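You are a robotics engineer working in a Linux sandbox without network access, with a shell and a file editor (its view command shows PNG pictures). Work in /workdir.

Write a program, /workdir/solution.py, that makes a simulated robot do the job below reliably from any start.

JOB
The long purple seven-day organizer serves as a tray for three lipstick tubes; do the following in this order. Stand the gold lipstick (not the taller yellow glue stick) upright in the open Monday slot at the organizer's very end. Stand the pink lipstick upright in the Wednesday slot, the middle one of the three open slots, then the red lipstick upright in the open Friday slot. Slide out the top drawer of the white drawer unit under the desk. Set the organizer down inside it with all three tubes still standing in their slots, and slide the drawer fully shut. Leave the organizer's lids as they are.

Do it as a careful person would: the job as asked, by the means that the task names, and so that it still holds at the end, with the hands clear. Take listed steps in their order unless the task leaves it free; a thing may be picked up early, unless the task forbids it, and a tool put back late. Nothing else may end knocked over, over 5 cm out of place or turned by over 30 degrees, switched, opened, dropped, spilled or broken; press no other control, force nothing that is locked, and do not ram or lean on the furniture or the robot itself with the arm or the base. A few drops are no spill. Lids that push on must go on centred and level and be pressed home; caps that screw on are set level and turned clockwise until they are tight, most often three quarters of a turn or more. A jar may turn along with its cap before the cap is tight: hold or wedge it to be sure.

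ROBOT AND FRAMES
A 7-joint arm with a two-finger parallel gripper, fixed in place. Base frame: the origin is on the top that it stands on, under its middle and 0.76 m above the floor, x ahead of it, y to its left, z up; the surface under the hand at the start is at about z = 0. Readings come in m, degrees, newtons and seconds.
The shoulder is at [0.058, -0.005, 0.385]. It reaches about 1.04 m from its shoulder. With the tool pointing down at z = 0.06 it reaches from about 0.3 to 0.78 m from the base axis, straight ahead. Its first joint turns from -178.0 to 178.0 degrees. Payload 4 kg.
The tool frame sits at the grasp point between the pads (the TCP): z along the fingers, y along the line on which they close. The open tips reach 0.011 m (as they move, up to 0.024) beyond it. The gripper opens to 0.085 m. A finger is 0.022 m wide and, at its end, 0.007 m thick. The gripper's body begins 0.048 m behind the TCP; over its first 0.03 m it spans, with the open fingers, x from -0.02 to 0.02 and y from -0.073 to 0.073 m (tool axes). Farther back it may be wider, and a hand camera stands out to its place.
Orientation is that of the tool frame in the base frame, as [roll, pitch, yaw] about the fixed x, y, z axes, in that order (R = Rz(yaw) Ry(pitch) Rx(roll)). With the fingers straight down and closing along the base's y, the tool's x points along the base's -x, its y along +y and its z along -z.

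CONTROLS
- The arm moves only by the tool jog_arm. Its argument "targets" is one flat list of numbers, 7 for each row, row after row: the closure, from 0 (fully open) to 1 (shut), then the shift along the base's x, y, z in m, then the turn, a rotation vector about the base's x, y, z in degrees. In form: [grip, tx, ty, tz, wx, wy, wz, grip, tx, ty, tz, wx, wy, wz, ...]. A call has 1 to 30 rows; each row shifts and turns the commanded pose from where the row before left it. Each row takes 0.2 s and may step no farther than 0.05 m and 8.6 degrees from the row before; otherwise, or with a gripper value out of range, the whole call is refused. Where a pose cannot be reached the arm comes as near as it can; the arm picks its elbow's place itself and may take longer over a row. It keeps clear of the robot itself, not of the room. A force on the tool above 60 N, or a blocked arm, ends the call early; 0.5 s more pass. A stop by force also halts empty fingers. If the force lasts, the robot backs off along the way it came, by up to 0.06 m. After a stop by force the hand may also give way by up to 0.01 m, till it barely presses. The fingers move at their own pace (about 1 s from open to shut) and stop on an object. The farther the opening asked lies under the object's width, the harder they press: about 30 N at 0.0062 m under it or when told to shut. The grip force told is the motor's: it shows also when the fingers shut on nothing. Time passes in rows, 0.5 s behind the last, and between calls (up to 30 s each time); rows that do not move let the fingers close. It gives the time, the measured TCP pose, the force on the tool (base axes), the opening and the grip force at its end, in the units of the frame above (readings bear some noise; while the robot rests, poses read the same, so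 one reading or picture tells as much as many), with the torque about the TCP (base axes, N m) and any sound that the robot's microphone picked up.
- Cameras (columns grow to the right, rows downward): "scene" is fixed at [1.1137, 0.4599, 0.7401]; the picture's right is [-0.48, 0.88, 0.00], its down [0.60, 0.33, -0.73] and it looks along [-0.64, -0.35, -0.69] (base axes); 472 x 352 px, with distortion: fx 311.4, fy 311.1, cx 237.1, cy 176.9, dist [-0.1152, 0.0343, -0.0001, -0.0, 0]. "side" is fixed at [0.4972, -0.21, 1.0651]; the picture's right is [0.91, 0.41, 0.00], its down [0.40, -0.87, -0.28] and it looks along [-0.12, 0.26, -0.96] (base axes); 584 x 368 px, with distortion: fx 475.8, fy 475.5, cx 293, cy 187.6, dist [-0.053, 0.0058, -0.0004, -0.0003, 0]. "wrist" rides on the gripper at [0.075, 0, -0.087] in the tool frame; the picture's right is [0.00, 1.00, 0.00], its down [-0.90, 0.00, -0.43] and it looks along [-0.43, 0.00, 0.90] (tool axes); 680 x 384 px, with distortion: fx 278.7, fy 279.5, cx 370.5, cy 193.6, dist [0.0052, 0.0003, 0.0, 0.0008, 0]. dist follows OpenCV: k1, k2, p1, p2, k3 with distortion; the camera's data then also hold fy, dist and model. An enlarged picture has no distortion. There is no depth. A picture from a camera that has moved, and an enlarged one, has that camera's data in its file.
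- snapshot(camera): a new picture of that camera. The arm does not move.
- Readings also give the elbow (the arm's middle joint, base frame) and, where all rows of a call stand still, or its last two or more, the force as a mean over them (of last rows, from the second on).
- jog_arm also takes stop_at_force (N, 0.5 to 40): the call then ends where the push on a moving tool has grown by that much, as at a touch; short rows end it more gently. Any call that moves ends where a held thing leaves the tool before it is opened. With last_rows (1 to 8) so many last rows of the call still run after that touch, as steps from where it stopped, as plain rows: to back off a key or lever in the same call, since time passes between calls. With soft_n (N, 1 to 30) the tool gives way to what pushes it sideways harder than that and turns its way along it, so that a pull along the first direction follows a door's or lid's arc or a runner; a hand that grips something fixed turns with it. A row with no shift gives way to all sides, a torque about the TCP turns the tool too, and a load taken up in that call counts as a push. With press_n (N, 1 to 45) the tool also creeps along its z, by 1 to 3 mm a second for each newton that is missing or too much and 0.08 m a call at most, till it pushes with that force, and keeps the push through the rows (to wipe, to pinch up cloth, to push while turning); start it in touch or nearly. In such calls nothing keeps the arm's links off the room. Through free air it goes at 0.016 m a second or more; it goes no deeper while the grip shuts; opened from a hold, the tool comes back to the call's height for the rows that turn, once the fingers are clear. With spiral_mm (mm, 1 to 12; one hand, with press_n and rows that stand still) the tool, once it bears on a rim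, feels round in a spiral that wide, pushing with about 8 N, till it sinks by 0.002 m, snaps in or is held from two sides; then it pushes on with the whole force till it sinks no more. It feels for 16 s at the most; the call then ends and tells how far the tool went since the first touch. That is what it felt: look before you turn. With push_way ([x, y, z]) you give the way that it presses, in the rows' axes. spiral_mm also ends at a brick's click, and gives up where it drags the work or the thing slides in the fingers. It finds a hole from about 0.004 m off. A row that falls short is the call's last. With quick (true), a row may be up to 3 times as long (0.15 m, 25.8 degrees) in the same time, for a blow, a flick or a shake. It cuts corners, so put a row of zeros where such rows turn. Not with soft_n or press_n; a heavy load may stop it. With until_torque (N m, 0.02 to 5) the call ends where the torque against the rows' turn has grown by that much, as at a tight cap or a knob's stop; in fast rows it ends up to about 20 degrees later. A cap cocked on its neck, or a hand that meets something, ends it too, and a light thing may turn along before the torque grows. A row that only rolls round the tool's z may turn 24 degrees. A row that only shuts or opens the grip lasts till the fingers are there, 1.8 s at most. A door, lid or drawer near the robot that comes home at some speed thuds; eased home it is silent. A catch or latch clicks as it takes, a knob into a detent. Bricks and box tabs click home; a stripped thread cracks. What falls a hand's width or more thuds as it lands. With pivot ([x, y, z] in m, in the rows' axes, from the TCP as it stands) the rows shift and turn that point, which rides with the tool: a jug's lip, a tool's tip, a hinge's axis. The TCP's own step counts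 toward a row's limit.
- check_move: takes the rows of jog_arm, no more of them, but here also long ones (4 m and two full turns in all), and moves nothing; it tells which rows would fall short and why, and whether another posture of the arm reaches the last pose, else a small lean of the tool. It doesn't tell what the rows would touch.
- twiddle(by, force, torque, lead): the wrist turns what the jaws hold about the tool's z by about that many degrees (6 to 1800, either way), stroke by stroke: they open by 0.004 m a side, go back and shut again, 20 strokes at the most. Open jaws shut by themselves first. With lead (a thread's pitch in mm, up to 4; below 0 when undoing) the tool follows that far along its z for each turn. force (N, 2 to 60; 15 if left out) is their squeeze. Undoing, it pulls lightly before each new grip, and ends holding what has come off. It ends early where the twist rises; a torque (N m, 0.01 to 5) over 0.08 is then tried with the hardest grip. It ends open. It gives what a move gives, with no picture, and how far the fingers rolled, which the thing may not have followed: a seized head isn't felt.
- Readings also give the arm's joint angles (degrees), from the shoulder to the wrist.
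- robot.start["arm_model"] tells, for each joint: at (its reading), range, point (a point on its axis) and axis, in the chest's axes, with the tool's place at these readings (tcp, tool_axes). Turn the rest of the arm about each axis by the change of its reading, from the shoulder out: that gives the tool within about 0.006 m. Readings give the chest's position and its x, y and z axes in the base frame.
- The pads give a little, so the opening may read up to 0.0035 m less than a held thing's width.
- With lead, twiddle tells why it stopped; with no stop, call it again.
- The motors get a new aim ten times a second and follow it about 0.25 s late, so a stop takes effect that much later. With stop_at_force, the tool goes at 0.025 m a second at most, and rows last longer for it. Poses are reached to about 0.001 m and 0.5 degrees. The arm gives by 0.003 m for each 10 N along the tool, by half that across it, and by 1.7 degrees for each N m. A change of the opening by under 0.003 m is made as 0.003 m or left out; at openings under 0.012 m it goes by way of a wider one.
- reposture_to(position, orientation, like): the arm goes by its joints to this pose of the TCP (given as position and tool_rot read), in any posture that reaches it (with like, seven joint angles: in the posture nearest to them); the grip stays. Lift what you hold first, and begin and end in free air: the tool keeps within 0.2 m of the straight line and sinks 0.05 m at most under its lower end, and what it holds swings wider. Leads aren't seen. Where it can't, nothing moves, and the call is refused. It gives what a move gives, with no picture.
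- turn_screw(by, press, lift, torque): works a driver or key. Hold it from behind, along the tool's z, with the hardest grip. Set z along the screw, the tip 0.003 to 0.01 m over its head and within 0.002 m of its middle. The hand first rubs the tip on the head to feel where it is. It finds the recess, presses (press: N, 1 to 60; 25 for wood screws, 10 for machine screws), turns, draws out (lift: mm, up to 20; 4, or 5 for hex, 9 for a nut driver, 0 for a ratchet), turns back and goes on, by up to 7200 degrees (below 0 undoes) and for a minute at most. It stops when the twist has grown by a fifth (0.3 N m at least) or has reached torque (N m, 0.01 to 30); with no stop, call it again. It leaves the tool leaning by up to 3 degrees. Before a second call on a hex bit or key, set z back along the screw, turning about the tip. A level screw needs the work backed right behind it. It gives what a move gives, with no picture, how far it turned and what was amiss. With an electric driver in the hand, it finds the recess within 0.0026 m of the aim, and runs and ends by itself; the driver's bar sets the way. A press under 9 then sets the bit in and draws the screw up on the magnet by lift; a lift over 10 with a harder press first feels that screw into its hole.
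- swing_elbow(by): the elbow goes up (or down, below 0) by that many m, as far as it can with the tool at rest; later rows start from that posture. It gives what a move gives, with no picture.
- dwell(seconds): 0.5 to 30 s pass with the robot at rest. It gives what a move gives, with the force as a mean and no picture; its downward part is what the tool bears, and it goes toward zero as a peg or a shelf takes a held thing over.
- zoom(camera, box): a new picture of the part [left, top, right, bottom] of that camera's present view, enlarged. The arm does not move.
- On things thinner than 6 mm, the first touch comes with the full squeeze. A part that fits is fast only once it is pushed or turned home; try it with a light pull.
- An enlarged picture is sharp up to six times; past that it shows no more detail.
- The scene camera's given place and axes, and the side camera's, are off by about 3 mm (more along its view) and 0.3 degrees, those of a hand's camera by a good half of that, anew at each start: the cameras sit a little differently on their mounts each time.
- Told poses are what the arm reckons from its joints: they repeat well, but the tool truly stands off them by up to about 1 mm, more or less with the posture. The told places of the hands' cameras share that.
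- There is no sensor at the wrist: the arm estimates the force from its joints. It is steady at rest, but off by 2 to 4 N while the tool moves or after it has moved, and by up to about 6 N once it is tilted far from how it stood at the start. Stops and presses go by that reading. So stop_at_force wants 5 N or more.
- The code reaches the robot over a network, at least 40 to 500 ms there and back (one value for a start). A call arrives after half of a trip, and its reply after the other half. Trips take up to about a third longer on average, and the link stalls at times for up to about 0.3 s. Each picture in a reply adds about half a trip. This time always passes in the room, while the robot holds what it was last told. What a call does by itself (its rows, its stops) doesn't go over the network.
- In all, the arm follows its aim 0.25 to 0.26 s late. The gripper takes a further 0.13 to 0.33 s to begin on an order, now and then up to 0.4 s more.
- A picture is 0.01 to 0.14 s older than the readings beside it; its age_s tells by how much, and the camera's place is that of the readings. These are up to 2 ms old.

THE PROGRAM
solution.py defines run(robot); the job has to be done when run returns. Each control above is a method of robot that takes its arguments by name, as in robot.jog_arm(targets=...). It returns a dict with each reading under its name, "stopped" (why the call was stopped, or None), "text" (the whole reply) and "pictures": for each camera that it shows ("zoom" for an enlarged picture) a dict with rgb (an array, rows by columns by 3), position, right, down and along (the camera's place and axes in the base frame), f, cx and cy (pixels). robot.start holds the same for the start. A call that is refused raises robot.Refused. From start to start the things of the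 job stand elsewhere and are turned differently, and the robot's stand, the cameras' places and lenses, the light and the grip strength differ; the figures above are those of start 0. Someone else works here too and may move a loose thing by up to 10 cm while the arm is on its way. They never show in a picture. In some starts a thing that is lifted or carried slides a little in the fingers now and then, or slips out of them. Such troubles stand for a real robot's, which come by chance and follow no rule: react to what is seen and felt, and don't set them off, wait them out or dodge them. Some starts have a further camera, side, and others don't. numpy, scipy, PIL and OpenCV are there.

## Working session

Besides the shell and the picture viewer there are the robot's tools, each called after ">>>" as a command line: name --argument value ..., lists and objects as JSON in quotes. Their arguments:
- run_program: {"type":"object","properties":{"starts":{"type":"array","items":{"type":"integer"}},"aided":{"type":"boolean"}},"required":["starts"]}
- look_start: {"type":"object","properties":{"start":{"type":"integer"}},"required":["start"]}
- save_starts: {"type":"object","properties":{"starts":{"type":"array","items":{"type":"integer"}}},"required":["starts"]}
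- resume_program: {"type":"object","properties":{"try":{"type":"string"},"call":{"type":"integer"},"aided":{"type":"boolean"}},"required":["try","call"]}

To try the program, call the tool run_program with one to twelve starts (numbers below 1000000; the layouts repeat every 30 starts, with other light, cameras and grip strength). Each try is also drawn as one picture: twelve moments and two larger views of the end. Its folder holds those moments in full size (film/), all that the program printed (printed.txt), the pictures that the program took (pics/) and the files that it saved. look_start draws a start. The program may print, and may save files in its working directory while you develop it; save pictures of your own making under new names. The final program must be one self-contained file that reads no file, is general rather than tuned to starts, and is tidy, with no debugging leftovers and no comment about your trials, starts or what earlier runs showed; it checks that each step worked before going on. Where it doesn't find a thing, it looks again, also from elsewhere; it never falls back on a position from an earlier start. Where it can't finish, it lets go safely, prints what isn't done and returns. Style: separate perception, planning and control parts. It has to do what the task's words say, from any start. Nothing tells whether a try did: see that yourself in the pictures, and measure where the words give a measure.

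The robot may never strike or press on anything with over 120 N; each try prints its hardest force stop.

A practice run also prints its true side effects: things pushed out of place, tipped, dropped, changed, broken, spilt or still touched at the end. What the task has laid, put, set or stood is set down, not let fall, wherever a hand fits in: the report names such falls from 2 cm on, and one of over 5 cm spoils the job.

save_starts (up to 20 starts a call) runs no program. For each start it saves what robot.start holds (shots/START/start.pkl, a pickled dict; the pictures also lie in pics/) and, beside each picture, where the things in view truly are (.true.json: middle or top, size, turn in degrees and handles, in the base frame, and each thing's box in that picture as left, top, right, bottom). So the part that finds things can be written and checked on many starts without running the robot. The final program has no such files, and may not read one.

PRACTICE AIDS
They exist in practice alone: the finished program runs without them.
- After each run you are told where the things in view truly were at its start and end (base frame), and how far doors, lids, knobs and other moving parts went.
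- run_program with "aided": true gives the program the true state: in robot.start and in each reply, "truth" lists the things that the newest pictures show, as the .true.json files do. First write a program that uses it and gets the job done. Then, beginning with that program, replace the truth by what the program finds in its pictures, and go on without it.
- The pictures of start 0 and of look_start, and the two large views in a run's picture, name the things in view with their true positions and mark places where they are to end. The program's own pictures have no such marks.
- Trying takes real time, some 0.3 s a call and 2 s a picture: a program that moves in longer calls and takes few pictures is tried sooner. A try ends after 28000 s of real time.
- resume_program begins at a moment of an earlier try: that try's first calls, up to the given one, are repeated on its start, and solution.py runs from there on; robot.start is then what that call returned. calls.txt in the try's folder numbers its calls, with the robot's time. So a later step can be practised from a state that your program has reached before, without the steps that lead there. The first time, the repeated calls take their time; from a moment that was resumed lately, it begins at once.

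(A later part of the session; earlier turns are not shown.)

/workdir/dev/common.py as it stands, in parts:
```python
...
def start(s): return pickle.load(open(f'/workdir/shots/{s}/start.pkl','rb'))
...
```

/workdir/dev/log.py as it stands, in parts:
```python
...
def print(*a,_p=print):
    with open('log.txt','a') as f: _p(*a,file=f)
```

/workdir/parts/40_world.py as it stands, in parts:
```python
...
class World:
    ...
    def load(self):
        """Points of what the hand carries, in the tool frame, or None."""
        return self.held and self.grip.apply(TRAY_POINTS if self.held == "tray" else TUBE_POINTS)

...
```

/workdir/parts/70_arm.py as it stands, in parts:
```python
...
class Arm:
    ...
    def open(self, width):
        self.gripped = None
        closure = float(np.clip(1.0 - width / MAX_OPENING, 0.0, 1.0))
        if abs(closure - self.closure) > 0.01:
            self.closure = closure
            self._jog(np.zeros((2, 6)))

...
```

```bash
cd /workdir && cat parts/05_const.py && grep -n -i "post" parts/*.py; cat parts/10_geometry.py; ls runs 2>/dev/null | tail; ls
```

```text
# ------------------------------------------------------------------ the robot and the things (metres, degrees)

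MAX_OPENING, FINGER_WIDTH = 0.085, 0.022
CAMERA_PLACE = np.array([0.075, 0.0, -0.087])
SHOULDER_OUT, SHOULDER_Z, WRIST_TO_TCP = 0.058, 0.385, 0.31
WRIST_NEAREST, WRIST_FARTHEST = 0.26, 0.725
FLOOR_Z = -0.76

TUBE_LENGTH, TUBE_RADIUS = 0.075, 0.0108
FOOT_LENGTH, FOOT_RADIUS = 0.029, 0.0103

# Organizer frame: origin under its middle, x from Monday to Sunday, y toward the hinges.
TRAY_HALF_LENGTH, TRAY_HALF_WIDTH, TRAY_HEIGHT = 0.108, 0.02, 0.02
PITCH, SLOT_FLOOR = 0.031, 0.004
HINGE_Z, LID_LENGTH, LID_WIDTH, LID_OPEN = 0.021, 0.046, 0.0293, 125.0
SLOTS = {"gold": -3, "pink": -1, "red": 1}
THURSDAY = 0

# Handle frame: origin in the middle of the bar, x along it, y the way the drawer slides out.
HANDLE_SPAN, HANDLE_RADIUS, HANDLE_STANDOFF, HANDLE_BEND = 0.12, 0.005, 0.034, 0.011
FRONT_THICKNESS, RIM_Z, DRAWER_FLOOR_Z, DRAWER_HALF_WIDTH = 0.0255, 0.074, -0.068, 0.235

# Soft bands of log(red / green) and log(blue / green): zero, full, full, zero.
COLOURS = {
    "purple": ((0.22, 0.32, 0.75, 0.9), (0.12, 0.28, 1.0, 1.2)),
    "pink": ((0.18, 0.26, 0.56, 0.68), (-0.27, -0.15, 0.18, 0.3)),
    "red": ((0.5, 0.68, 9.0, 10.0), (-0.62, -0.46, 0.35, 0.5)),
    "gold": ((0.0, 0.08, 0.48, 0.58), (-1.25, -1.05, -0.64, -0.48)),
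    "brass": ((0.05, 0.12, 0.55, 0.7), (-2.5, -2.0, -0.58, -0.38)),
    "wood": ((0.05, 0.1, 0.4, 0.48), (-0.62, -0.52, -0.22, -0.14)),
    "white": ((-0.12, -0.06, 0.15, 0.21), (-0.32, -0.24, 0.08, 0.15)),
}
parts/70_arm.py:87:    def reposture(self, goal, joints):
parts/70_arm.py:88:        """Go to a pose by the joints, into the posture nearest to the given one."""
parts/70_arm.py:90:        self.reading = self.robot.reposture_to(position=goal.p.tolist(), orientation=orientation.tolist(), like=joints)
parts/80_job.py:27:        """Lift the empty hand high up and bring the arm into its plain posture."""
parts/80_job.py:32:        arm.reposture(home, joints)
# ------------------------------------------------------------------ geometry

UP = np.array([0.0, 0.0, 1.0])


def unit(v):
    v = np.asarray(v, float)
    return v / np.linalg.norm(v)


def heading(angle):
    """Level unit vector at `angle` (degrees) from the base's x."""
    a = np.radians(angle)
    return np.array([np.cos(a), np.sin(a), 0.0])


def bearing(v):
    return float(np.degrees(np.arctan2(v[1], v[0])))


def wrap(angle):
    return (angle + 180.0) % 360.0 - 180.0


def turn(axis, degrees):
    return Rotation.from_rotvec(unit(axis) * np.radians(degrees)).as_matrix()


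def turn_onto(a, b):
    """The smallest turn that takes the direction a to b."""
    return Rotation.align_vectors([b], [a])[0].as_matrix()


def rotvec(matrix):
    return Rotation.from_matrix(matrix).as_rotvec()


def angle_between(a, b):
    return float(np.degrees(np.arccos(np.clip(unit(a) @ unit(b), -1.0, 1.0))))


def axes_along(z):
    """Right-handed axes with the given z and a level y."""
    z = unit(z)
    y = unit(np.cross(UP, z)) if abs(z[2]) < 0.99999 else np.array([0.0, 1.0, 0.0])
    return np.column_stack([np.cross(y, z), y, z])


def tool_axes(yaw, lean=0.0):
    """Fingers down with the camera toward `yaw`; `lean` swings the tips toward the camera's side."""
    x = heading(yaw)
    axes = np.column_stack([x, np.cross(-UP, x), -UP])
    return turn(axes[:, 1], lean) @ axes


class Pose:
    """A rigid placement: position p and axes R (as columns)."""

    def __init__(self, p, R=None):
        self.p = np.array(p, float)
        self.R = np.eye(3) if R is None else np.array(R, float)

    def __matmul__(self, other):
        return Pose(self.apply(other.p), self.R @ other.R)

    def apply(self, points):
        return np.asarray(points, float) @ self.R.T + self.p

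    def local(self, points):
        return (np.asarray(points, float) - self.p) @ self.R

    def inverse(self):
        return Pose(-self.p @ self.R, self.R.T)

    def shifted(self, shift):
        return Pose(self.p + shift, self.R)

    def nudged(self, change):
        """Shifted and turned in its own axes by (x, y, z, and a rotation vector in degrees)."""
        return self @ Pose(change[:3], Rotation.from_rotvec(np.radians(change[3:])).as_matrix())

    def toward(self, other, share):
        step = Rotation.from_rotvec(share * rotvec(other.R @ self.R.T)).as_matrix()
        return Pose(self.p + share * (other.p - self.p), step @ self.R)

    def gap(self, other):
        """Distance (m) and angle (degrees) to another pose."""
        return (float(np.linalg.norm(other.p - self.p)),
                float(np.degrees(np.linalg.norm(rotvec(other.R @ self.R.T)))))

    @property
    def yaw(self):
        return bearing(self.R[:, 0])

    @property
    def roll(self):
        """For a tool pose: the yaw as the arm's last joint feels it."""
        return wrap(self.yaw - bearing(self.p))

    @property
    def tilt(self):
        return angle_between(self.R[:, 2], UP)


def level_pose(x, y, z, yaw):
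    return Pose([x, y, z], turn(UP, yaw))
031_start603
031_start604
031_start608
031_start615
031_start617
031_start620
031_start621
031_start624
031_start625
031_start626
__pycache__
build.sh
dev
mont.py
old
parts
pics
runs
shots
solution.py
start0
tab.py
```

```bash
cd /workdir && python3 - <<'E'
import pickle,json,glob
import numpy as np, cv2
ims=[]
for s in (617,621):
    st=pickle.load(open(f'shots/{s}/start.pkl','rb'))
    row=[]
    for c in ('scene','side'):
        p=st['pictures'][c]
        im=np.array(p['rgb']).astype('uint8')
        k=2
        im=cv2.resize(im,None,fx=k,fy=k,interpolation=cv2.INTER_CUBIC)
        def proj(P):
            d=np.array(P)-np.array(p['position'])
            x,y,z=d@np.array(p['right']),d@np.array(p['down']),d@np.array(p['along'])
            x/=z;y/=z
            r2=x*x+y*y; dist=p.get('dist',[0]*5)
            g=1+dist[0]*r2+dist[1]*r2*r2
            return int(k*(p['cx']+p['f']*x*g)),int(k*(p['cy']+p['f']*y*g))
        for P,col in (([0,0,0],(255,0,0)),([0,0,0.385],(255,255,0)),(st['elbow'],(0,255,0)),(st['position'],(0,255,255)),([0.2,0,0],(255,0,255)),([0,0.2,0],(0,0,255)),([0.06,0,0.26],(255,128,0))):
            cv2.circle(im,proj(P),5,col,-1)
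        im=cv2.resize(im,(int(im.shape[1]*704/im.shape[0]),704))
        row.append(im)
    ims.append(np.hstack(row))
w=max(i.shape[1] for i in ims)
ims=[np.pad(i,((0,0),(0,w-i.shape[1]),(0,0))) for i in ims]
cv2.imwrite('/tmp/a.png',np.vstack(ims)[:,:,::-1])
print(st['text'])
E
```

```text
time: 0.0
position: [-0.0745, 0.454, 0.3555]
tool_rot: [179.9, 0.0, 180.0]
ft_force: [0.0, 0.0, 0.0]
wrist_torque: [0.0, 0.0, 0.0]
gripper_width: 0.0851
finger_force: 0.0
joint angles: [97.3, 25.6, -13.9, 83.9, 6.3, 71.2, 68.2]
elbow: [0.0431, 0.179, 0.7649]
chest position: [-0.0, 0.0002, 0.3849]
chest axes: [[1.0, -0.0002, 0.0], [0.0002, 1.0, 0.0], [0.0, 0.0, 1.0]]
```

View /tmp/a.png

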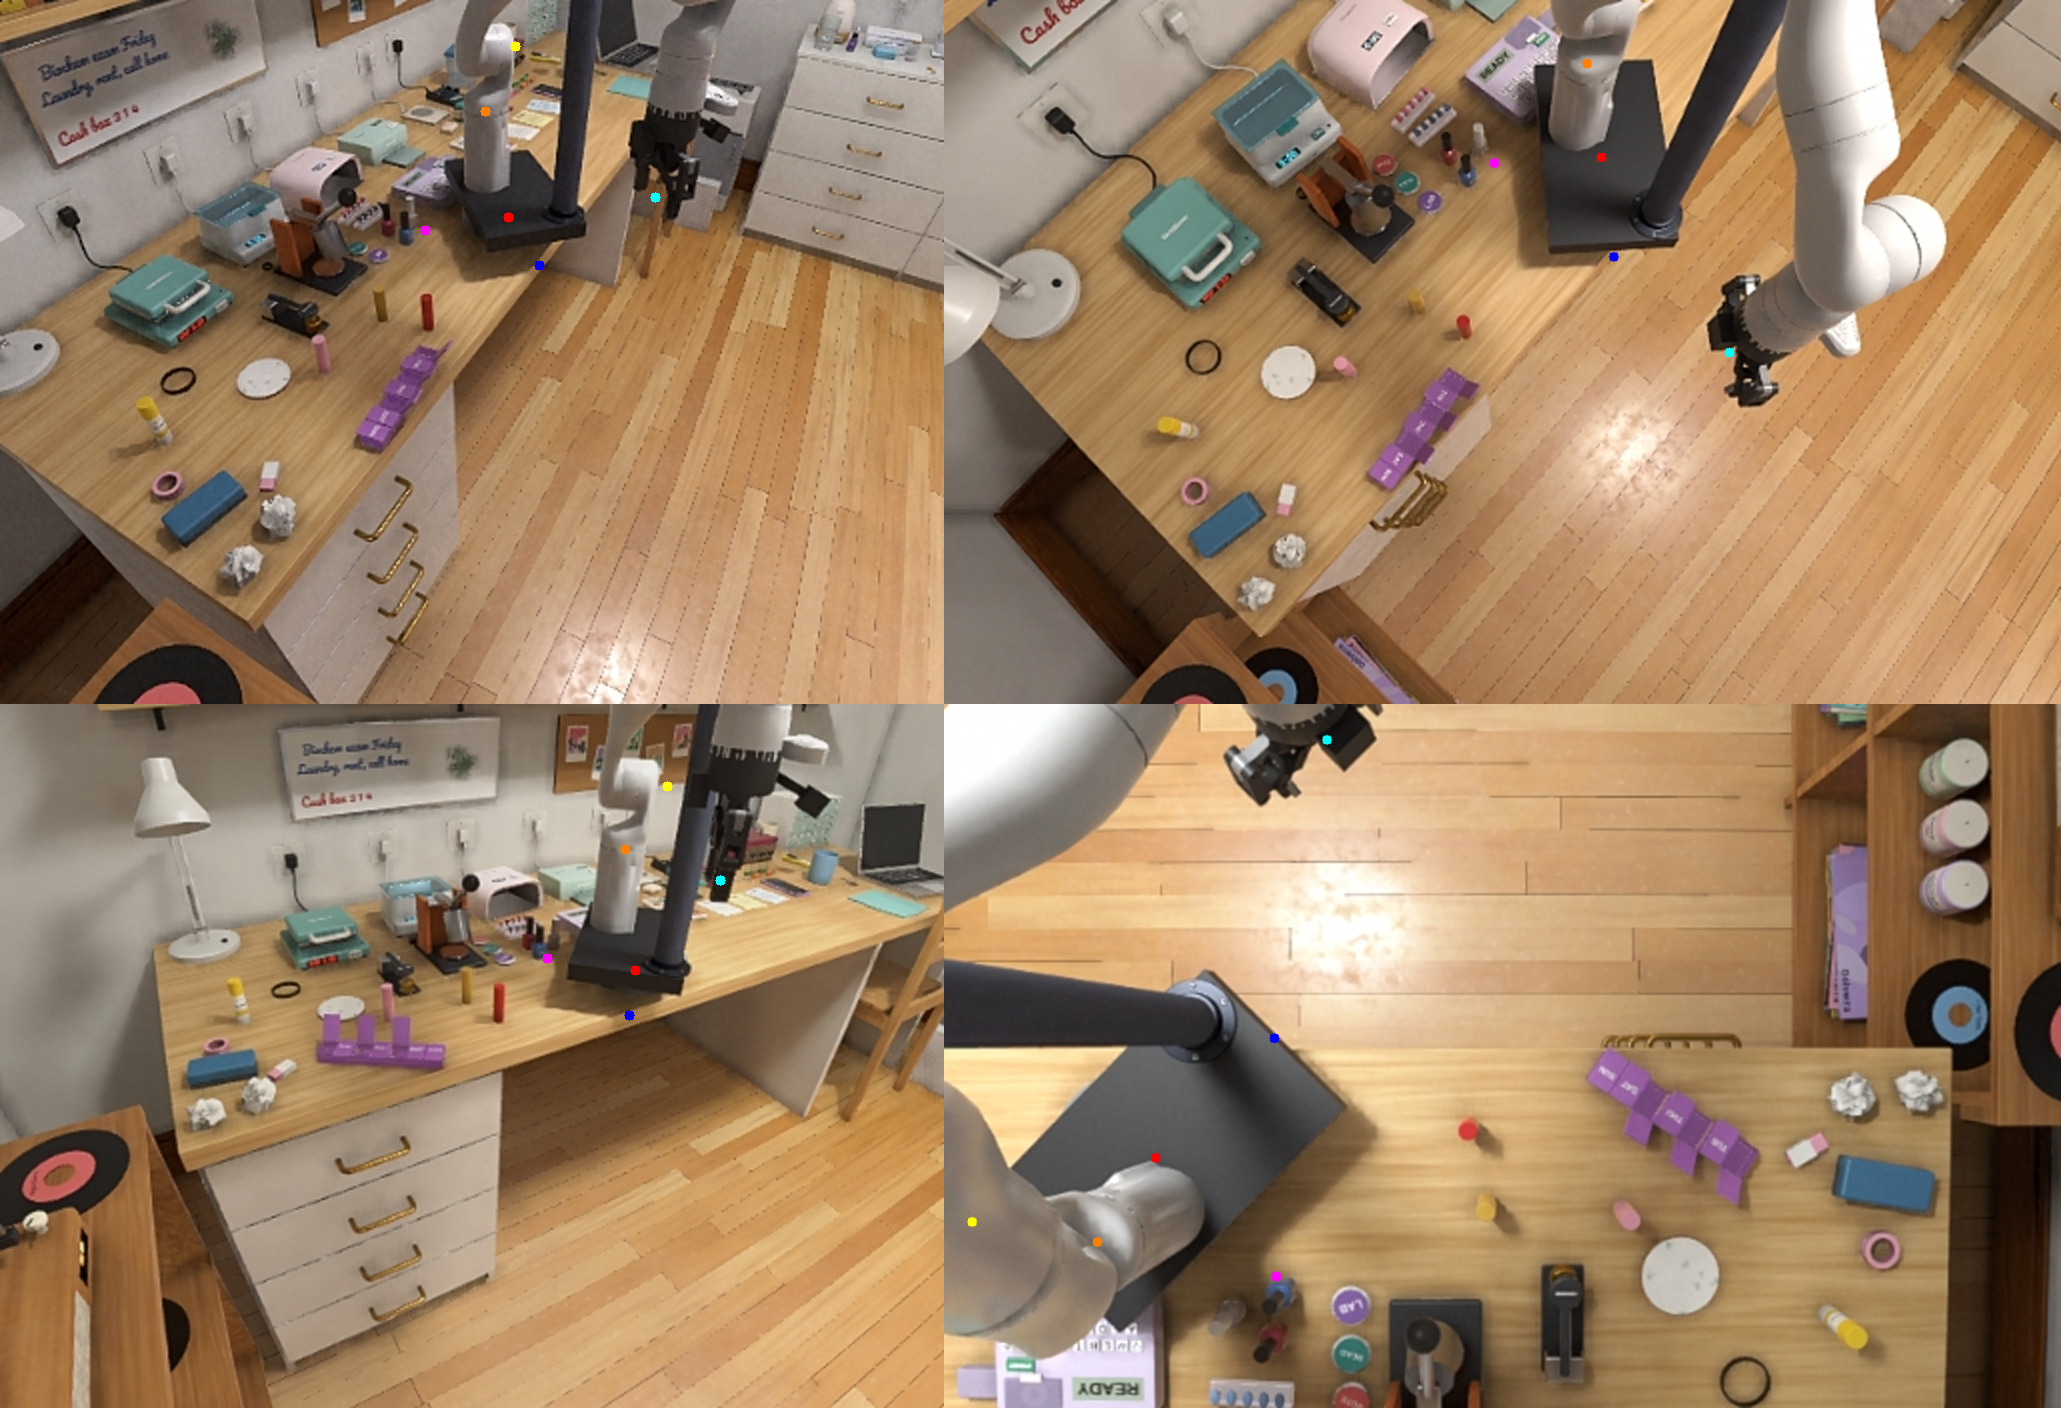

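>>> save_starts --starts '[30017,30021,30008,30014,30024,30016,30025,30029,30001,30002,30003,30004,30005,30006,30007,30009,30010,30011,30012,30013]'

```text
shots/30017: start.pkl, pics/000_scene.true.json, pics/000_wrist.true.json, pics/000_side.true.json
shots/30021: start.pkl, pics/000_scene.true.json, pics/000_wrist.true.json, pics/000_side.true.json
shots/30008: start.pkl, pics/000_scene.true.json, pics/000_wrist.true.json, pics/000_side.true.json
shots/30014: start.pkl, pics/000_scene.true.json, pics/000_wrist.true.json, pics/000_side.true.json
shots/30024: start.pkl, pics/000_scene.true.json, pics/000_wrist.true.json, pics/000_side.true.json
shots/30016: start.pkl, pics/000_scene.true.json, pics/000_wrist.true.json, pics/000_side.true.json
shots/30025: start.pkl, pics/000_scene.true.json, pics/000_wrist.true.json, pics/000_side.true.json
shots/30029: start.pkl, pics/000_scene.true.json, pics/000_wrist.true.json, pics/000_side.true.json
shots/30001: start.pkl, pics/000_scene.true.json, pics/000_wrist.true.json, pics/000_side.true.json
shots/30002: start.pkl, pics/000_scene.true.json, pics/000_wrist.true.json, pics/000_side.true.json
shots/30003: start.pkl, pics/000_scene.true.json, pics/000_wrist.true.json, pics/000_side.true.json
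shots/30004: start.pkl, pics/000_scene.true.json, pics/000_wrist.true.json, pics/000_side.true.json
shots/30005: start.pkl, pics/000_scene.true.json, pics/000_wrist.true.json, pics/000_side.true.json
shots/30006: start.pkl, pics/000_scene.true.json, pics/000_wrist.true.json, pics/000_side.true.json
shots/30007: start.pkl, pics/000_scene.true.json, pics/000_wrist.true.json, pics/000_side.true.json
shots/30009: start.pkl, pics/000_scene.true.json, pics/000_wrist.true.json, pics/000_side.true.json
shots/30010: start.pkl, pics/000_scene.true.json, pics/000_wrist.true.json, pics/000_side.true.json
shots/30011: start.pkl, pics/000_scene.true.json, pics/000_wrist.true.json, pics/000_side.true.json
shots/30012: start.pkl, pics/000_scene.true.json, pics/000_wrist.true.json, pics/000_side.true.json
shots/30013: start.pkl, pics/000_scene.true.json, pics/000_wrist.true.json, pics/000_side.true.json
```

>>> save_starts --starts '[30000,30015,30018,30019,30020,30022,30023,30026,30027,30028,30047,30051,30077,30081,30038,30044,30054,30068,30074,30084]'

```text
shots/30000: start.pkl, pics/000_scene.true.json, pics/000_wrist.true.json, pics/000_side.true.json
shots/30015: start.pkl, pics/000_scene.true.json, pics/000_wrist.true.json, pics/000_side.true.json
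shots/30018: start.pkl, pics/000_scene.true.json, pics/000_wrist.true.json, pics/000_side.true.json
shots/30019: start.pkl, pics/000_scene.true.json, pics/000_wrist.true.json, pics/000_side.true.json
shots/30020: start.pkl, pics/000_scene.true.json, pics/000_wrist.true.json, pics/000_side.true.json
shots/30022: start.pkl, pics/000_scene.true.json, pics/000_wrist.true.json, pics/000_side.true.json
shots/30023: start.pkl, pics/000_scene.true.json, pics/000_wrist.true.json, pics/000_side.true.json
shots/30026: start.pkl, pics/000_scene.true.json, pics/000_wrist.true.json, pics/000_side.true.json
shots/30027: start.pkl, pics/000_scene.true.json, pics/000_wrist.true.json, pics/000_side.true.json
shots/30028: start.pkl, pics/000_scene.true.json, pics/000_wrist.true.json, pics/000_side.true.json
shots/30047: start.pkl, pics/000_scene.true.json, pics/000_wrist.true.json, pics/000_side.true.json
shots/30051: start.pkl, pics/000_scene.true.json, pics/000_wrist.true.json, pics/000_side.true.json
shots/30077: start.pkl, pics/000_scene.true.json, pics/000_wrist.true.json, pics/000_side.true.json
shots/30081: start.pkl, pics/000_scene.true.json, pics/000_wrist.true.json, pics/000_side.true.json
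shots/30038: start.pkl, pics/000_scene.true.json, pics/000_wrist.true.json, pics/000_side.true.json
shots/30044: start.pkl, pics/000_scene.true.json, pics/000_wrist.true.json, pics/000_side.true.json
shots/30054: start.pkl, pics/000_scene.true.json, pics/000_wrist.true.json, pics/000_side.true.json
shots/30068: start.pkl, pics/000_scene.true.json, pics/000_wrist.true.json, pics/000_side.true.json
shots/30074: start.pkl, pics/000_scene.true.json, pics/000_wrist.true.json, pics/000_side.true.json
shots/30084: start.pkl, pics/000_scene.true.json, pics/000_wrist.true.json, pics/000_side.true.json
```

```bash
cd /workdir && python3 - <<'E'
import pickle,glob,os,json
import numpy as np
rows=[]
for d in glob.glob('shots/*'):
    n=int(os.path.basename(d))
    s=pickle.load(open(d+'/start.pkl','rb'))
    p=np.array(s['position'])
    ax=None
    for f in glob.glob(d+'/pics/*.true.json'):
        for t in json.load(open(f))['things']:
            if t['name']=='desk top drawer': ax=t['axis']
    rows.append((n%30,n,p.round(2).tolist(),round(float(np.degrees(np.arctan2(p[1],p[0])))),s['joint angles'],ax,len(s['pictures'])))
for r in sorted(rows):
    if r[1]>=30: print(r)
E
```

```text
(0, 30000, [0.58, -0.15, 0.25], -14, [7.6, 43.9, 43.6, 81.0, -31.2, 67.4, -140.1], [0.0, 1.0, 0.0], 3)
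(1, 30001, [0.35, 0.24, 0.31], 34, [28.3, 15.7, -13.5, 106.9, 4.3, 58.0, 136.4], [0.0, 1.0, 0.0], 3)
(2, 30002, [0.5, -0.21, 0.29], -23, [-5.1, 32.2, 32.3, 88.8, -18.4, 64.4, -138.6], [0.0, 1.0, 0.0], 3)
(3, 30003, [0.39, 0.18, 0.32], 25, [2.0, 17.4, -33.4, 106.2, 11.0, 59.7, 140.1], [0.0, 1.0, 0.0], 3)
(4, 30004, [0.53, 0.18, 0.3], 18, [-2.5, 37.7, -39.5, 83.3, 24.8, 68.0, 139.6], [0.0, 1.0, 0.0], 3)
(5, 30005, [0.57, 0.03, 0.26], 3, [-28.6, 50.4, -62.7, 84.7, 45.8, 72.9, 140.8], [0.0, 1.0, 0.0], 3)
(6, 30006, [0.48, -0.0, 0.34], 0, [-43.8, 35.3, -70.8, 95.0, 34.4, 74.9, 146.8], [0.0, 1.0, 0.0], 3)
(7, 30007, [0.52, 0.09, 0.36], 10, [-22.1, 35.4, -57.7, 83.7, 30.2, 77.3, 142.6], [0.0, 1.0, 0.0], 3)
(8, 30008, [0.44, -0.2, 0.26], -24, [-8.4, 26.4, 27.1, 104.4, -14.7, 52.6, -137.9], [0.0, 1.0, 0.0], 3)
(8, 30038, [0.54, 0.01, 0.28], 1, [-35.4, 48.8, -68.6, 88.6, 46.5, 75.0, 140.9], [0.0, 1.0, 0.0], 3)
(8, 30068, [0.56, -0.17, 0.29], -17, [4.7, 39.2, 41.8, 80.9, -26.7, 70.0, -140.3], [0.0, 1.0, 0.0], 3)
(9, 30009, [0.54, -0.09, 0.28], -10, [17.3, 35.7, 45.8, 91.3, -27.5, 64.8, -144.9], [0.0, 1.0, 0.0], 3)
(10, 30010, [0.54, -0.1, 0.34], -10, [18.2, 32.3, 49.2, 84.9, -24.8, 74.1, -146.6], [0.0, 1.0, 0.0], 3)
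(11, 30011, [0.45, -0.3, 0.33], -34, [-28.7, 28.9, 14.2, 83.2, -7.3, 68.8, -136.2], [0.0, 1.0, 0.0], 3)
(12, 30012, [0.54, 0.08, 0.3], 9, [-20.7, 38.9, -52.4, 86.3, 31.8, 70.6, 143.8], [0.0, 1.0, 0.0], 3)
(13, 30013, [0.54, 0.01, 0.31], 1, [-35.3, 46.9, -70.0, 85.9, 44.5, 78.4, 142.3], [0.0, 1.0, 0.0], 3)
(14, 30014, [0.32, 0.3, 0.29], 43, [43.4, 19.8, -7.4, 105.3, 3.0, 55.1, 127.8], [0.0, 1.0, 0.0], 3)
(14, 30044, [0.54, 0.06, 0.34], 7, [-28.9, 44.4, -70.6, 81.9, 41.7, 82.5, 138.6], [0.0, 1.0, 0.0], 3)
(14, 30074, [0.38, -0.26, 0.28], -35, [-30.2, 22.2, 12.5, 104.5, -5.8, 53.9, -134.8], [0.0, 1.0, 0.0], 3)
(15, 30015, [0.49, -0.24, 0.36], -26, [-11.5, 27.8, 27.8, 80.9, -13.1, 74.5, -140.0], [0.0, 1.0, 0.0], 3)
(16, 30016, [0.43, 0.2, 0.25], 25, [9.9, 28.1, -26.2, 103.7, 15.4, 51.6, 137.0], [0.0, 1.0, 0.0], 3)
(17, 617, [-0.07, 0.45, 0.29], 99, [97.9, 28.8, -11.7, 90.8, 6.4, 61.0, 68.7], [-0.71, 0.71, 0.0], 3)
(17, 30017, [0.44, 0.32, 0.27], 36, [33.0, 33.0, -11.7, 87.4, 7.3, 60.4, 133.6], [-0.71, 0.71, 0.0], 3)
(17, 30047, [0.27, 0.41, 0.26], 56, [58.3, 28.6, -5.7, 96.5, 3.3, 55.0, 114.7], [-0.71, 0.71, 0.0], 3)
(17, 30077, [0.13, 0.42, 0.3], 73, [76.1, 21.6, -6.4, 99.7, 2.8, 58.9, 96.5], [-0.71, 0.71, 0.0], 3)
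(18, 30018, [0.51, 0.19, 0.33], 20, [-1.2, 33.3, -38.8, 83.6, 21.4, 70.5, 139.8], [0.0, 1.0, 0.0], 3)
(19, 30019, [0.54, 0.06, 0.29], 6, [-27.4, 44.3, -61.3, 88.1, 40.2, 71.7, 140.1], [0.0, 1.0, 0.0], 3)
(20, 30020, [0.35, 0.42, 0.33], 50, [56.3, 30.3, 2.0, 80.2, -1.1, 69.4, 125.8], [0.0, 1.0, 0.0], 3)
(21, 621, [-0.07, 0.45, 0.36], 99, [97.3, 25.6, -13.9, 83.9, 6.3, 71.2, 68.2], [-0.71, 0.71, 0.0], 3)
(21, 30021, [0.52, 0.16, 0.33], 17, [-8.8, 35.8, -47.6, 83.3, 26.8, 72.9, 138.5], [-0.71, 0.71, 0.0], 3)
(21, 30051, [0.45, 0.1, 0.36], 13, [-18.0, 20.9, -44.5, 96.1, 15.6, 69.4, 149.8], [-0.71, 0.71, 0.0], 3)
(21, 30081, [0.17, 0.47, 0.33], 70, [73.1, 27.9, -5.9, 83.8, 3.0, 68.5, 100.5], [-0.71, 0.71, 0.0], 3)
(22, 30022, [0.29, 0.44, 0.34], 56, [57.4, 28.6, -6.9, 81.2, 3.5, 70.4, 115.3], [0.0, 1.0, 0.0], 3)
(23, 30023, [0.56, -0.25, 0.28], -24, [-9.5, 41.5, 32.8, 74.5, -22.4, 70.3, -137.0], [0.0, 1.0, 0.0], 3)
(24, 30024, [0.49, -0.24, 0.3], -26, [-13.2, 30.7, 25.4, 87.2, -13.9, 65.3, -138.6], [0.0, 1.0, 0.0], 3)
(24, 30054, [0.33, 0.43, 0.26], 53, [53.3, 35.5, -8.2, 86.1, 5.6, 58.9, 117.1], [0.0, 1.0, 0.0], 3)
(24, 30084, [0.48, 0.11, 0.26], 13, [-16.1, 34.0, -45.9, 100.4, 28.5, 57.9, 139.5], [0.0, 1.0, 0.0], 3)
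(25, 30025, [0.52, -0.2, 0.29], -21, [-2.1, 33.9, 34.6, 87.3, -20.4, 65.3, -139.2], [0.0, 1.0, 0.0], 3)
(26, 30026, [0.49, 0.15, 0.28], 17, [-10.2, 34.5, -45.7, 94.4, 27.1, 62.8, 136.8], [0.0, 1.0, 0.0], 3)
(27, 30027, [0.52, -0.2, 0.33], -21, [-2.9, 32.1, 34.8, 82.5, -18.7, 71.2, -140.3], [0.0, 1.0, 0.0], 3)
(28, 30028, [0.39, 0.38, 0.27], 45, [43.4, 34.0, -9.4, 87.0, 6.0, 59.5, 125.7], [0.0, 1.0, 0.0], 3)
(29, 30029, [0.51, -0.18, 0.3], -19, [0.9, 32.4, 36.4, 88.7, -20.4, 65.6, -140.2], [0.0, 1.0, 0.0], 3)
```

```bash
cd /workdir && sed -n 48,125p parts/80_job.py; cat parts/40_world.py
```

```text
    # -- keeping track of the things

    def places_to_search(self):
        world = self.world
        if world.tray:
            yield world.tray.p
        if world.drawer:
            yield world.drawer.at(0, -0.15, 0)
        for view in self.eye.fixed_views():
            tray = find_tray(view, world.levels())
            if tray:
                yield tray.p
        for way in (0, 30, -30, 65, -65):
            yield 0.55 * heading(way)

    def survey(self):
        """Look from high up, at one place after another, until the organizer, the edge and the tubes are known."""
        world, found, all_views = self.world, None, []
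        self.arm.open(0.02)
        for focus in self.places_to_search():
            self.straighten()
            views = [self.look_from(tool) for tool in lookouts(focus)]
            all_views += views
            found = next(filter(None, (find_tray(view, world.levels(), world.tray) for view in views)), found)
            world.tray = found or world.tray
            world.edge = world.edge or find_desk_edge(views, focus)
            for colour in world.waiting():
                tube, before = find_tube(views, colour, world.levels(), found), world.loose.get(colour)
                if tube and not (before and np.linalg.norm(tube_middle(tube) - tube_middle(before)) < 0.02):
                    world.loose[colour] = tube
            if found and world.edge and len(world.tubes()) == len(SLOTS):
                break
        else:
            raise Trouble("not all of the things are in sight")
        known = placed(TRAY, found) + [piece for tube in world.tubes().values() for piece in placed(TUBE, tube)]
        world.clutter = find_clutter(all_views + list(self.eye.fixed_views()), found.p, known, world.edge)
        for colour, tube in list(world.loose.items()):
            world.note_tube(colour, tube)
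            if colour in world.loose and not world.stands_free(tube):
                self.inspect_tube(colour)

    def track_tray(self, view):
        """Note where the view shows the organizer; returns how far that is from where it was."""
        world = self.world
        tray = find_tray(view, world.levels(), world.tray)
        if tray is None:
            raise Trouble("the organizer is not where it was")
        distance, angle = world.tray.gap(tray)
        world.tray = tray
        return distance + np.radians(angle) * TRAY_HALF_LENGTH

    def calibrate(self):
        """Measure the hand camera's offset by seeing the organizer from two sides."""
        tools, trays = [], []
        for side in (50, -50):
            self.track_tray(self.look_at(self.world.tray.p, [bearing(self.world.tray.p) + side]))
            tools.append(self.arm.pose)
            trays.append(self.world.tray)
        offset = camera_offset(tools, trays)
        if np.any(np.abs(offset) > [0.007, 0.006, 0.012]):
            raise Trouble("the organizer was not at the same place in two views")
        self.eye.offset, self.eye.calibrated = offset, True
        self.world.tray = trays[-1].shifted(-tools[-1].R @ offset)

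    def inspect_tray(self):
        """Look at the organizer from near by, and note which tubes stand in their slots."""
        world = self.world
        for _ in range(3):
            view = self.look_at(world.tray.p, (world.tray.yaw + 90, world.tray.yaw - 90))
            if self.track_tray(view) < 0.03:
                break
        for colour in [colour for colour in SLOTS if colour not in world.loose]:
            tube = tube_in_slot(view, world.tray, colour)
            if tube:
                world.note_tube(colour, tube)
            elif colour in world.seated:
                self.inspect_tube(colour)
# ------------------------------------------------------------------ planning: what is known of the work place

def along_edge(edge):
    """The direction along a front edge that leads away from the robot."""
    return edge.R[:, 0] * np.sign(edge.R[:, 0] @ edge.p)


class Drawer:
    """The top drawer, placed by where its handle is when it is shut."""

    def __init__(self, handle):
        self.shut = handle
        self.along, self.out = along_edge(handle), handle.R[:, 1]
        self.floor = handle.p[2] + DRAWER_FLOOR_Z
        self.pulled = 0.0

    def at(self, along, out, up):
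        """A point given from the middle of the handle as it stands now."""
        return self.shut.p + along * self.along + (out + self.pulled) * self.out + up * UP

    def walls(self):
        ends, heights = (-DRAWER_HALF_WIDTH, DRAWER_HALF_WIDTH), (DRAWER_FLOOR_Z, RIM_Z)
        front = box(ends, (-HANDLE_STANDOFF - FRONT_THICKNESS, -HANDLE_STANDOFF), heights)
        sides = [box((end, end * 1.05), (-0.4, -HANDLE_STANDOFF), heights) for end in ends]
        handle = self.shut.shifted(self.pulled * self.out)
        return handle.apply(np.vstack([dotted(wall, 0.015) for wall in [front] + sides]))


class World:
    """Where the things were last seen. `held` is a tube's colour or "tray", `grip` its pose in the tool frame."""

    def __init__(self):
        self.tray = self.edge = self.drawer = None
        self.held = self.grip = None
        self.loose = {}
        self.seated = {}
        self.clutter = np.zeros((0, 3))

    @property
    def stowed(self):
        return self.tray.p[2] < -0.05

    def tubes(self):
        """The pose of each tube that isn't in the hand; seated ones ride with the organizer."""
        return {**self.loose, **{colour: self.tray @ tube for colour, tube in self.seated.items()}}

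    def waiting(self):
        """The colours of the tubes that are still to be stood in their slots, in the job's order."""
        return [colour for colour in SLOTS if colour not in self.seated]

    def forget_tube(self, colour):
        self.loose.pop(colour, None)
        self.seated.pop(colour, None)

    def unseat(self, colour):
        self.loose[colour] = self.tubes()[colour]
        self.seated.pop(colour, None)

    def note_tube(self, colour, tube):
        """Keep a tube's pose, as seated if it stands upright in its slot."""
        self.forget_tube(colour)
        if tube.tilt < 8 and foot_in_slot(self.tray, colour, tube):
            self.seated[colour] = self.tray.inverse() @ tube
        else:
            self.loose[colour] = tube

    def stands_free(self, tube):
        """Whether a tube simply stands on the desk, away from the organizer."""
        beside = np.any(np.abs(self.tray.local(tube.p)[:2]) > [TRAY_HALF_LENGTH, TRAY_HALF_WIDTH])
        return bool(tube.tilt < 1 and abs(tube.p[2]) < 0.002 and beside)

    def strays(self):
        """The colours of the loose tubes that rest on the organizer."""
        return [colour for colour, tube in self.loose.items()
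                if self.tray.local(tube_middle(tube))[2] > 0.018 and not self.stands_free(tube)]

    def levels(self):
        return [0.0] + ([self.drawer.floor] if self.drawer and self.drawer.pulled > 0.1 else [])

    def ground(self, points):
        """The height of what lies under the points: the desk's top, or beyond its edge the lowest level."""
        lowest = self.drawer.floor if self.drawer else FLOOR_Z
        return np.where(self.edge.local(points)[..., 1] < 0, 0.0, lowest) if self.edge else 0.0

    def load(self):
        """Points of what the hand carries, in the tool frame, or None."""
        return self.held and self.grip.apply(TRAY_POINTS if self.held == "tray" else TUBE_POINTS)

    def room(self, without=None):
        """The obstacles for the hand, leaving out what it holds or is about to take."""
        without = without or self.held
        tubes = self.loose if without == "tray" else self.tubes()
        solid = [tube.apply(TUBE_POINTS) for colour, tube in tubes.items() if colour != without]
        if self.tray and without != "tray":
            solid.append(self.tray.apply(TRAY_POINTS))
        if self.drawer:
            solid.append(self.drawer.walls())
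        return Room(np.vstack(solid + [np.zeros((0, 3))]), self.clutter, self.ground)


def hand_boxes(opening, load=None):
    """The hand's boxes in the tool frame, and one more around the points of a load."""
    around_load = [] if load is None else [np.column_stack([load.min(0), load.max(0)])]
    return np.array(finger_boxes(opening) + HAND_BOXES + around_load)


class Room:
    """What the hand keeps clear of: the ground, solid points, and clutter that may or may not be there."""

    def __init__(self, solid, clutter, ground):
        self.solid, self.clutter, self.ground = solid, clutter, ground

    @staticmethod
    def _gaps(tool, boxes, points):
        local = tool.local(points)
        local = local[np.all((local > boxes[..., 0].min(0) - 0.03) & (local < boxes[..., 1].max(0) + 0.03), 1)]
        outside = np.maximum(boxes[:, None, :, 0] - local, local - boxes[:, None, :, 1]).clip(0)
        return np.sqrt((outside ** 2).sum(2).min(0))

    def risk(self, tools, boxes, margin=0.012):
        """0 if the boxes have the margin to spare in all the poses, infinite if they would touch something."""
        corners = np.vstack([box(*ranges) for ranges in boxes])
        behind_tips = corners[:, 2] < -0.045
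        least, crowd = margin, 0
        for tool in tools:
            points = tool.apply(corners)
            heights = points[:, 2] - self.ground(points)
            least = min(self._gaps(tool, boxes, self.solid).min(initial=least), heights[behind_tips].min())
            if least < 0.001 or heights.min() < 0:
                return np.inf
            crowd = max(crowd, np.sum((1 - self._gaps(tool, boxes, self.clutter) / margin).clip(0) ** 2))
        return 6.0 * (1 - least / margin) ** 2 + 1.5 * np.sqrt(crowd)
```

```bash
cd /workdir && python3 - <<'E'
import pickle,json,glob
import numpy as np, cv2
ims=[]
for s in (30000,30023,30021,30017):
    st=pickle.load(open(f'shots/{s}/start.pkl','rb'))
    row=[]
    for c in ('scene','side'):
        p=st['pictures'][c]
        im=np.array(p['rgb']).astype('uint8')
        k=2
        im=cv2.resize(im,None,fx=k,fy=k,interpolation=cv2.INTER_CUBIC)
        def proj(P):
            d=np.array(P)-np.array(p['position'])
            x,y,z=d@np.array(p['right']),d@np.array(p['down']),d@np.array(p['along'])
            x/=z;y/=z
            r2=x*x+y*y; dist=p.get('dist',[0]*5)
            g=1+dist[0]*r2+dist[1]*r2*r2
            return int(k*(p['cx']+p['f']*x*g)),int(k*(p['cy']+p['f']*y*g))
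        for way in (0,30,-30,65,-65):
            a=np.radians(way); P=[0.55*np.cos(a),0.55*np.sin(a),0]
            cv2.circle(im,proj(P),7,(255,0,0),-1)
            cv2.putText(im,str(way),proj(P),0,1.0,(255,0,0),2)
        im=cv2.resize(im,(int(im.shape[1]*400/im.shape[0]),400))
        row.append(im)
    ims.append(np.hstack(row))
w=max(i.shape[1] for i in ims)
ims=[np.pad(i,((0,0),(0,w-i.shape[1]),(0,0))) for i in ims]
cv2.imwrite('/tmp/a.png',np.vstack(ims)[:,:,::-1])
E
```

```text
(no output)
```

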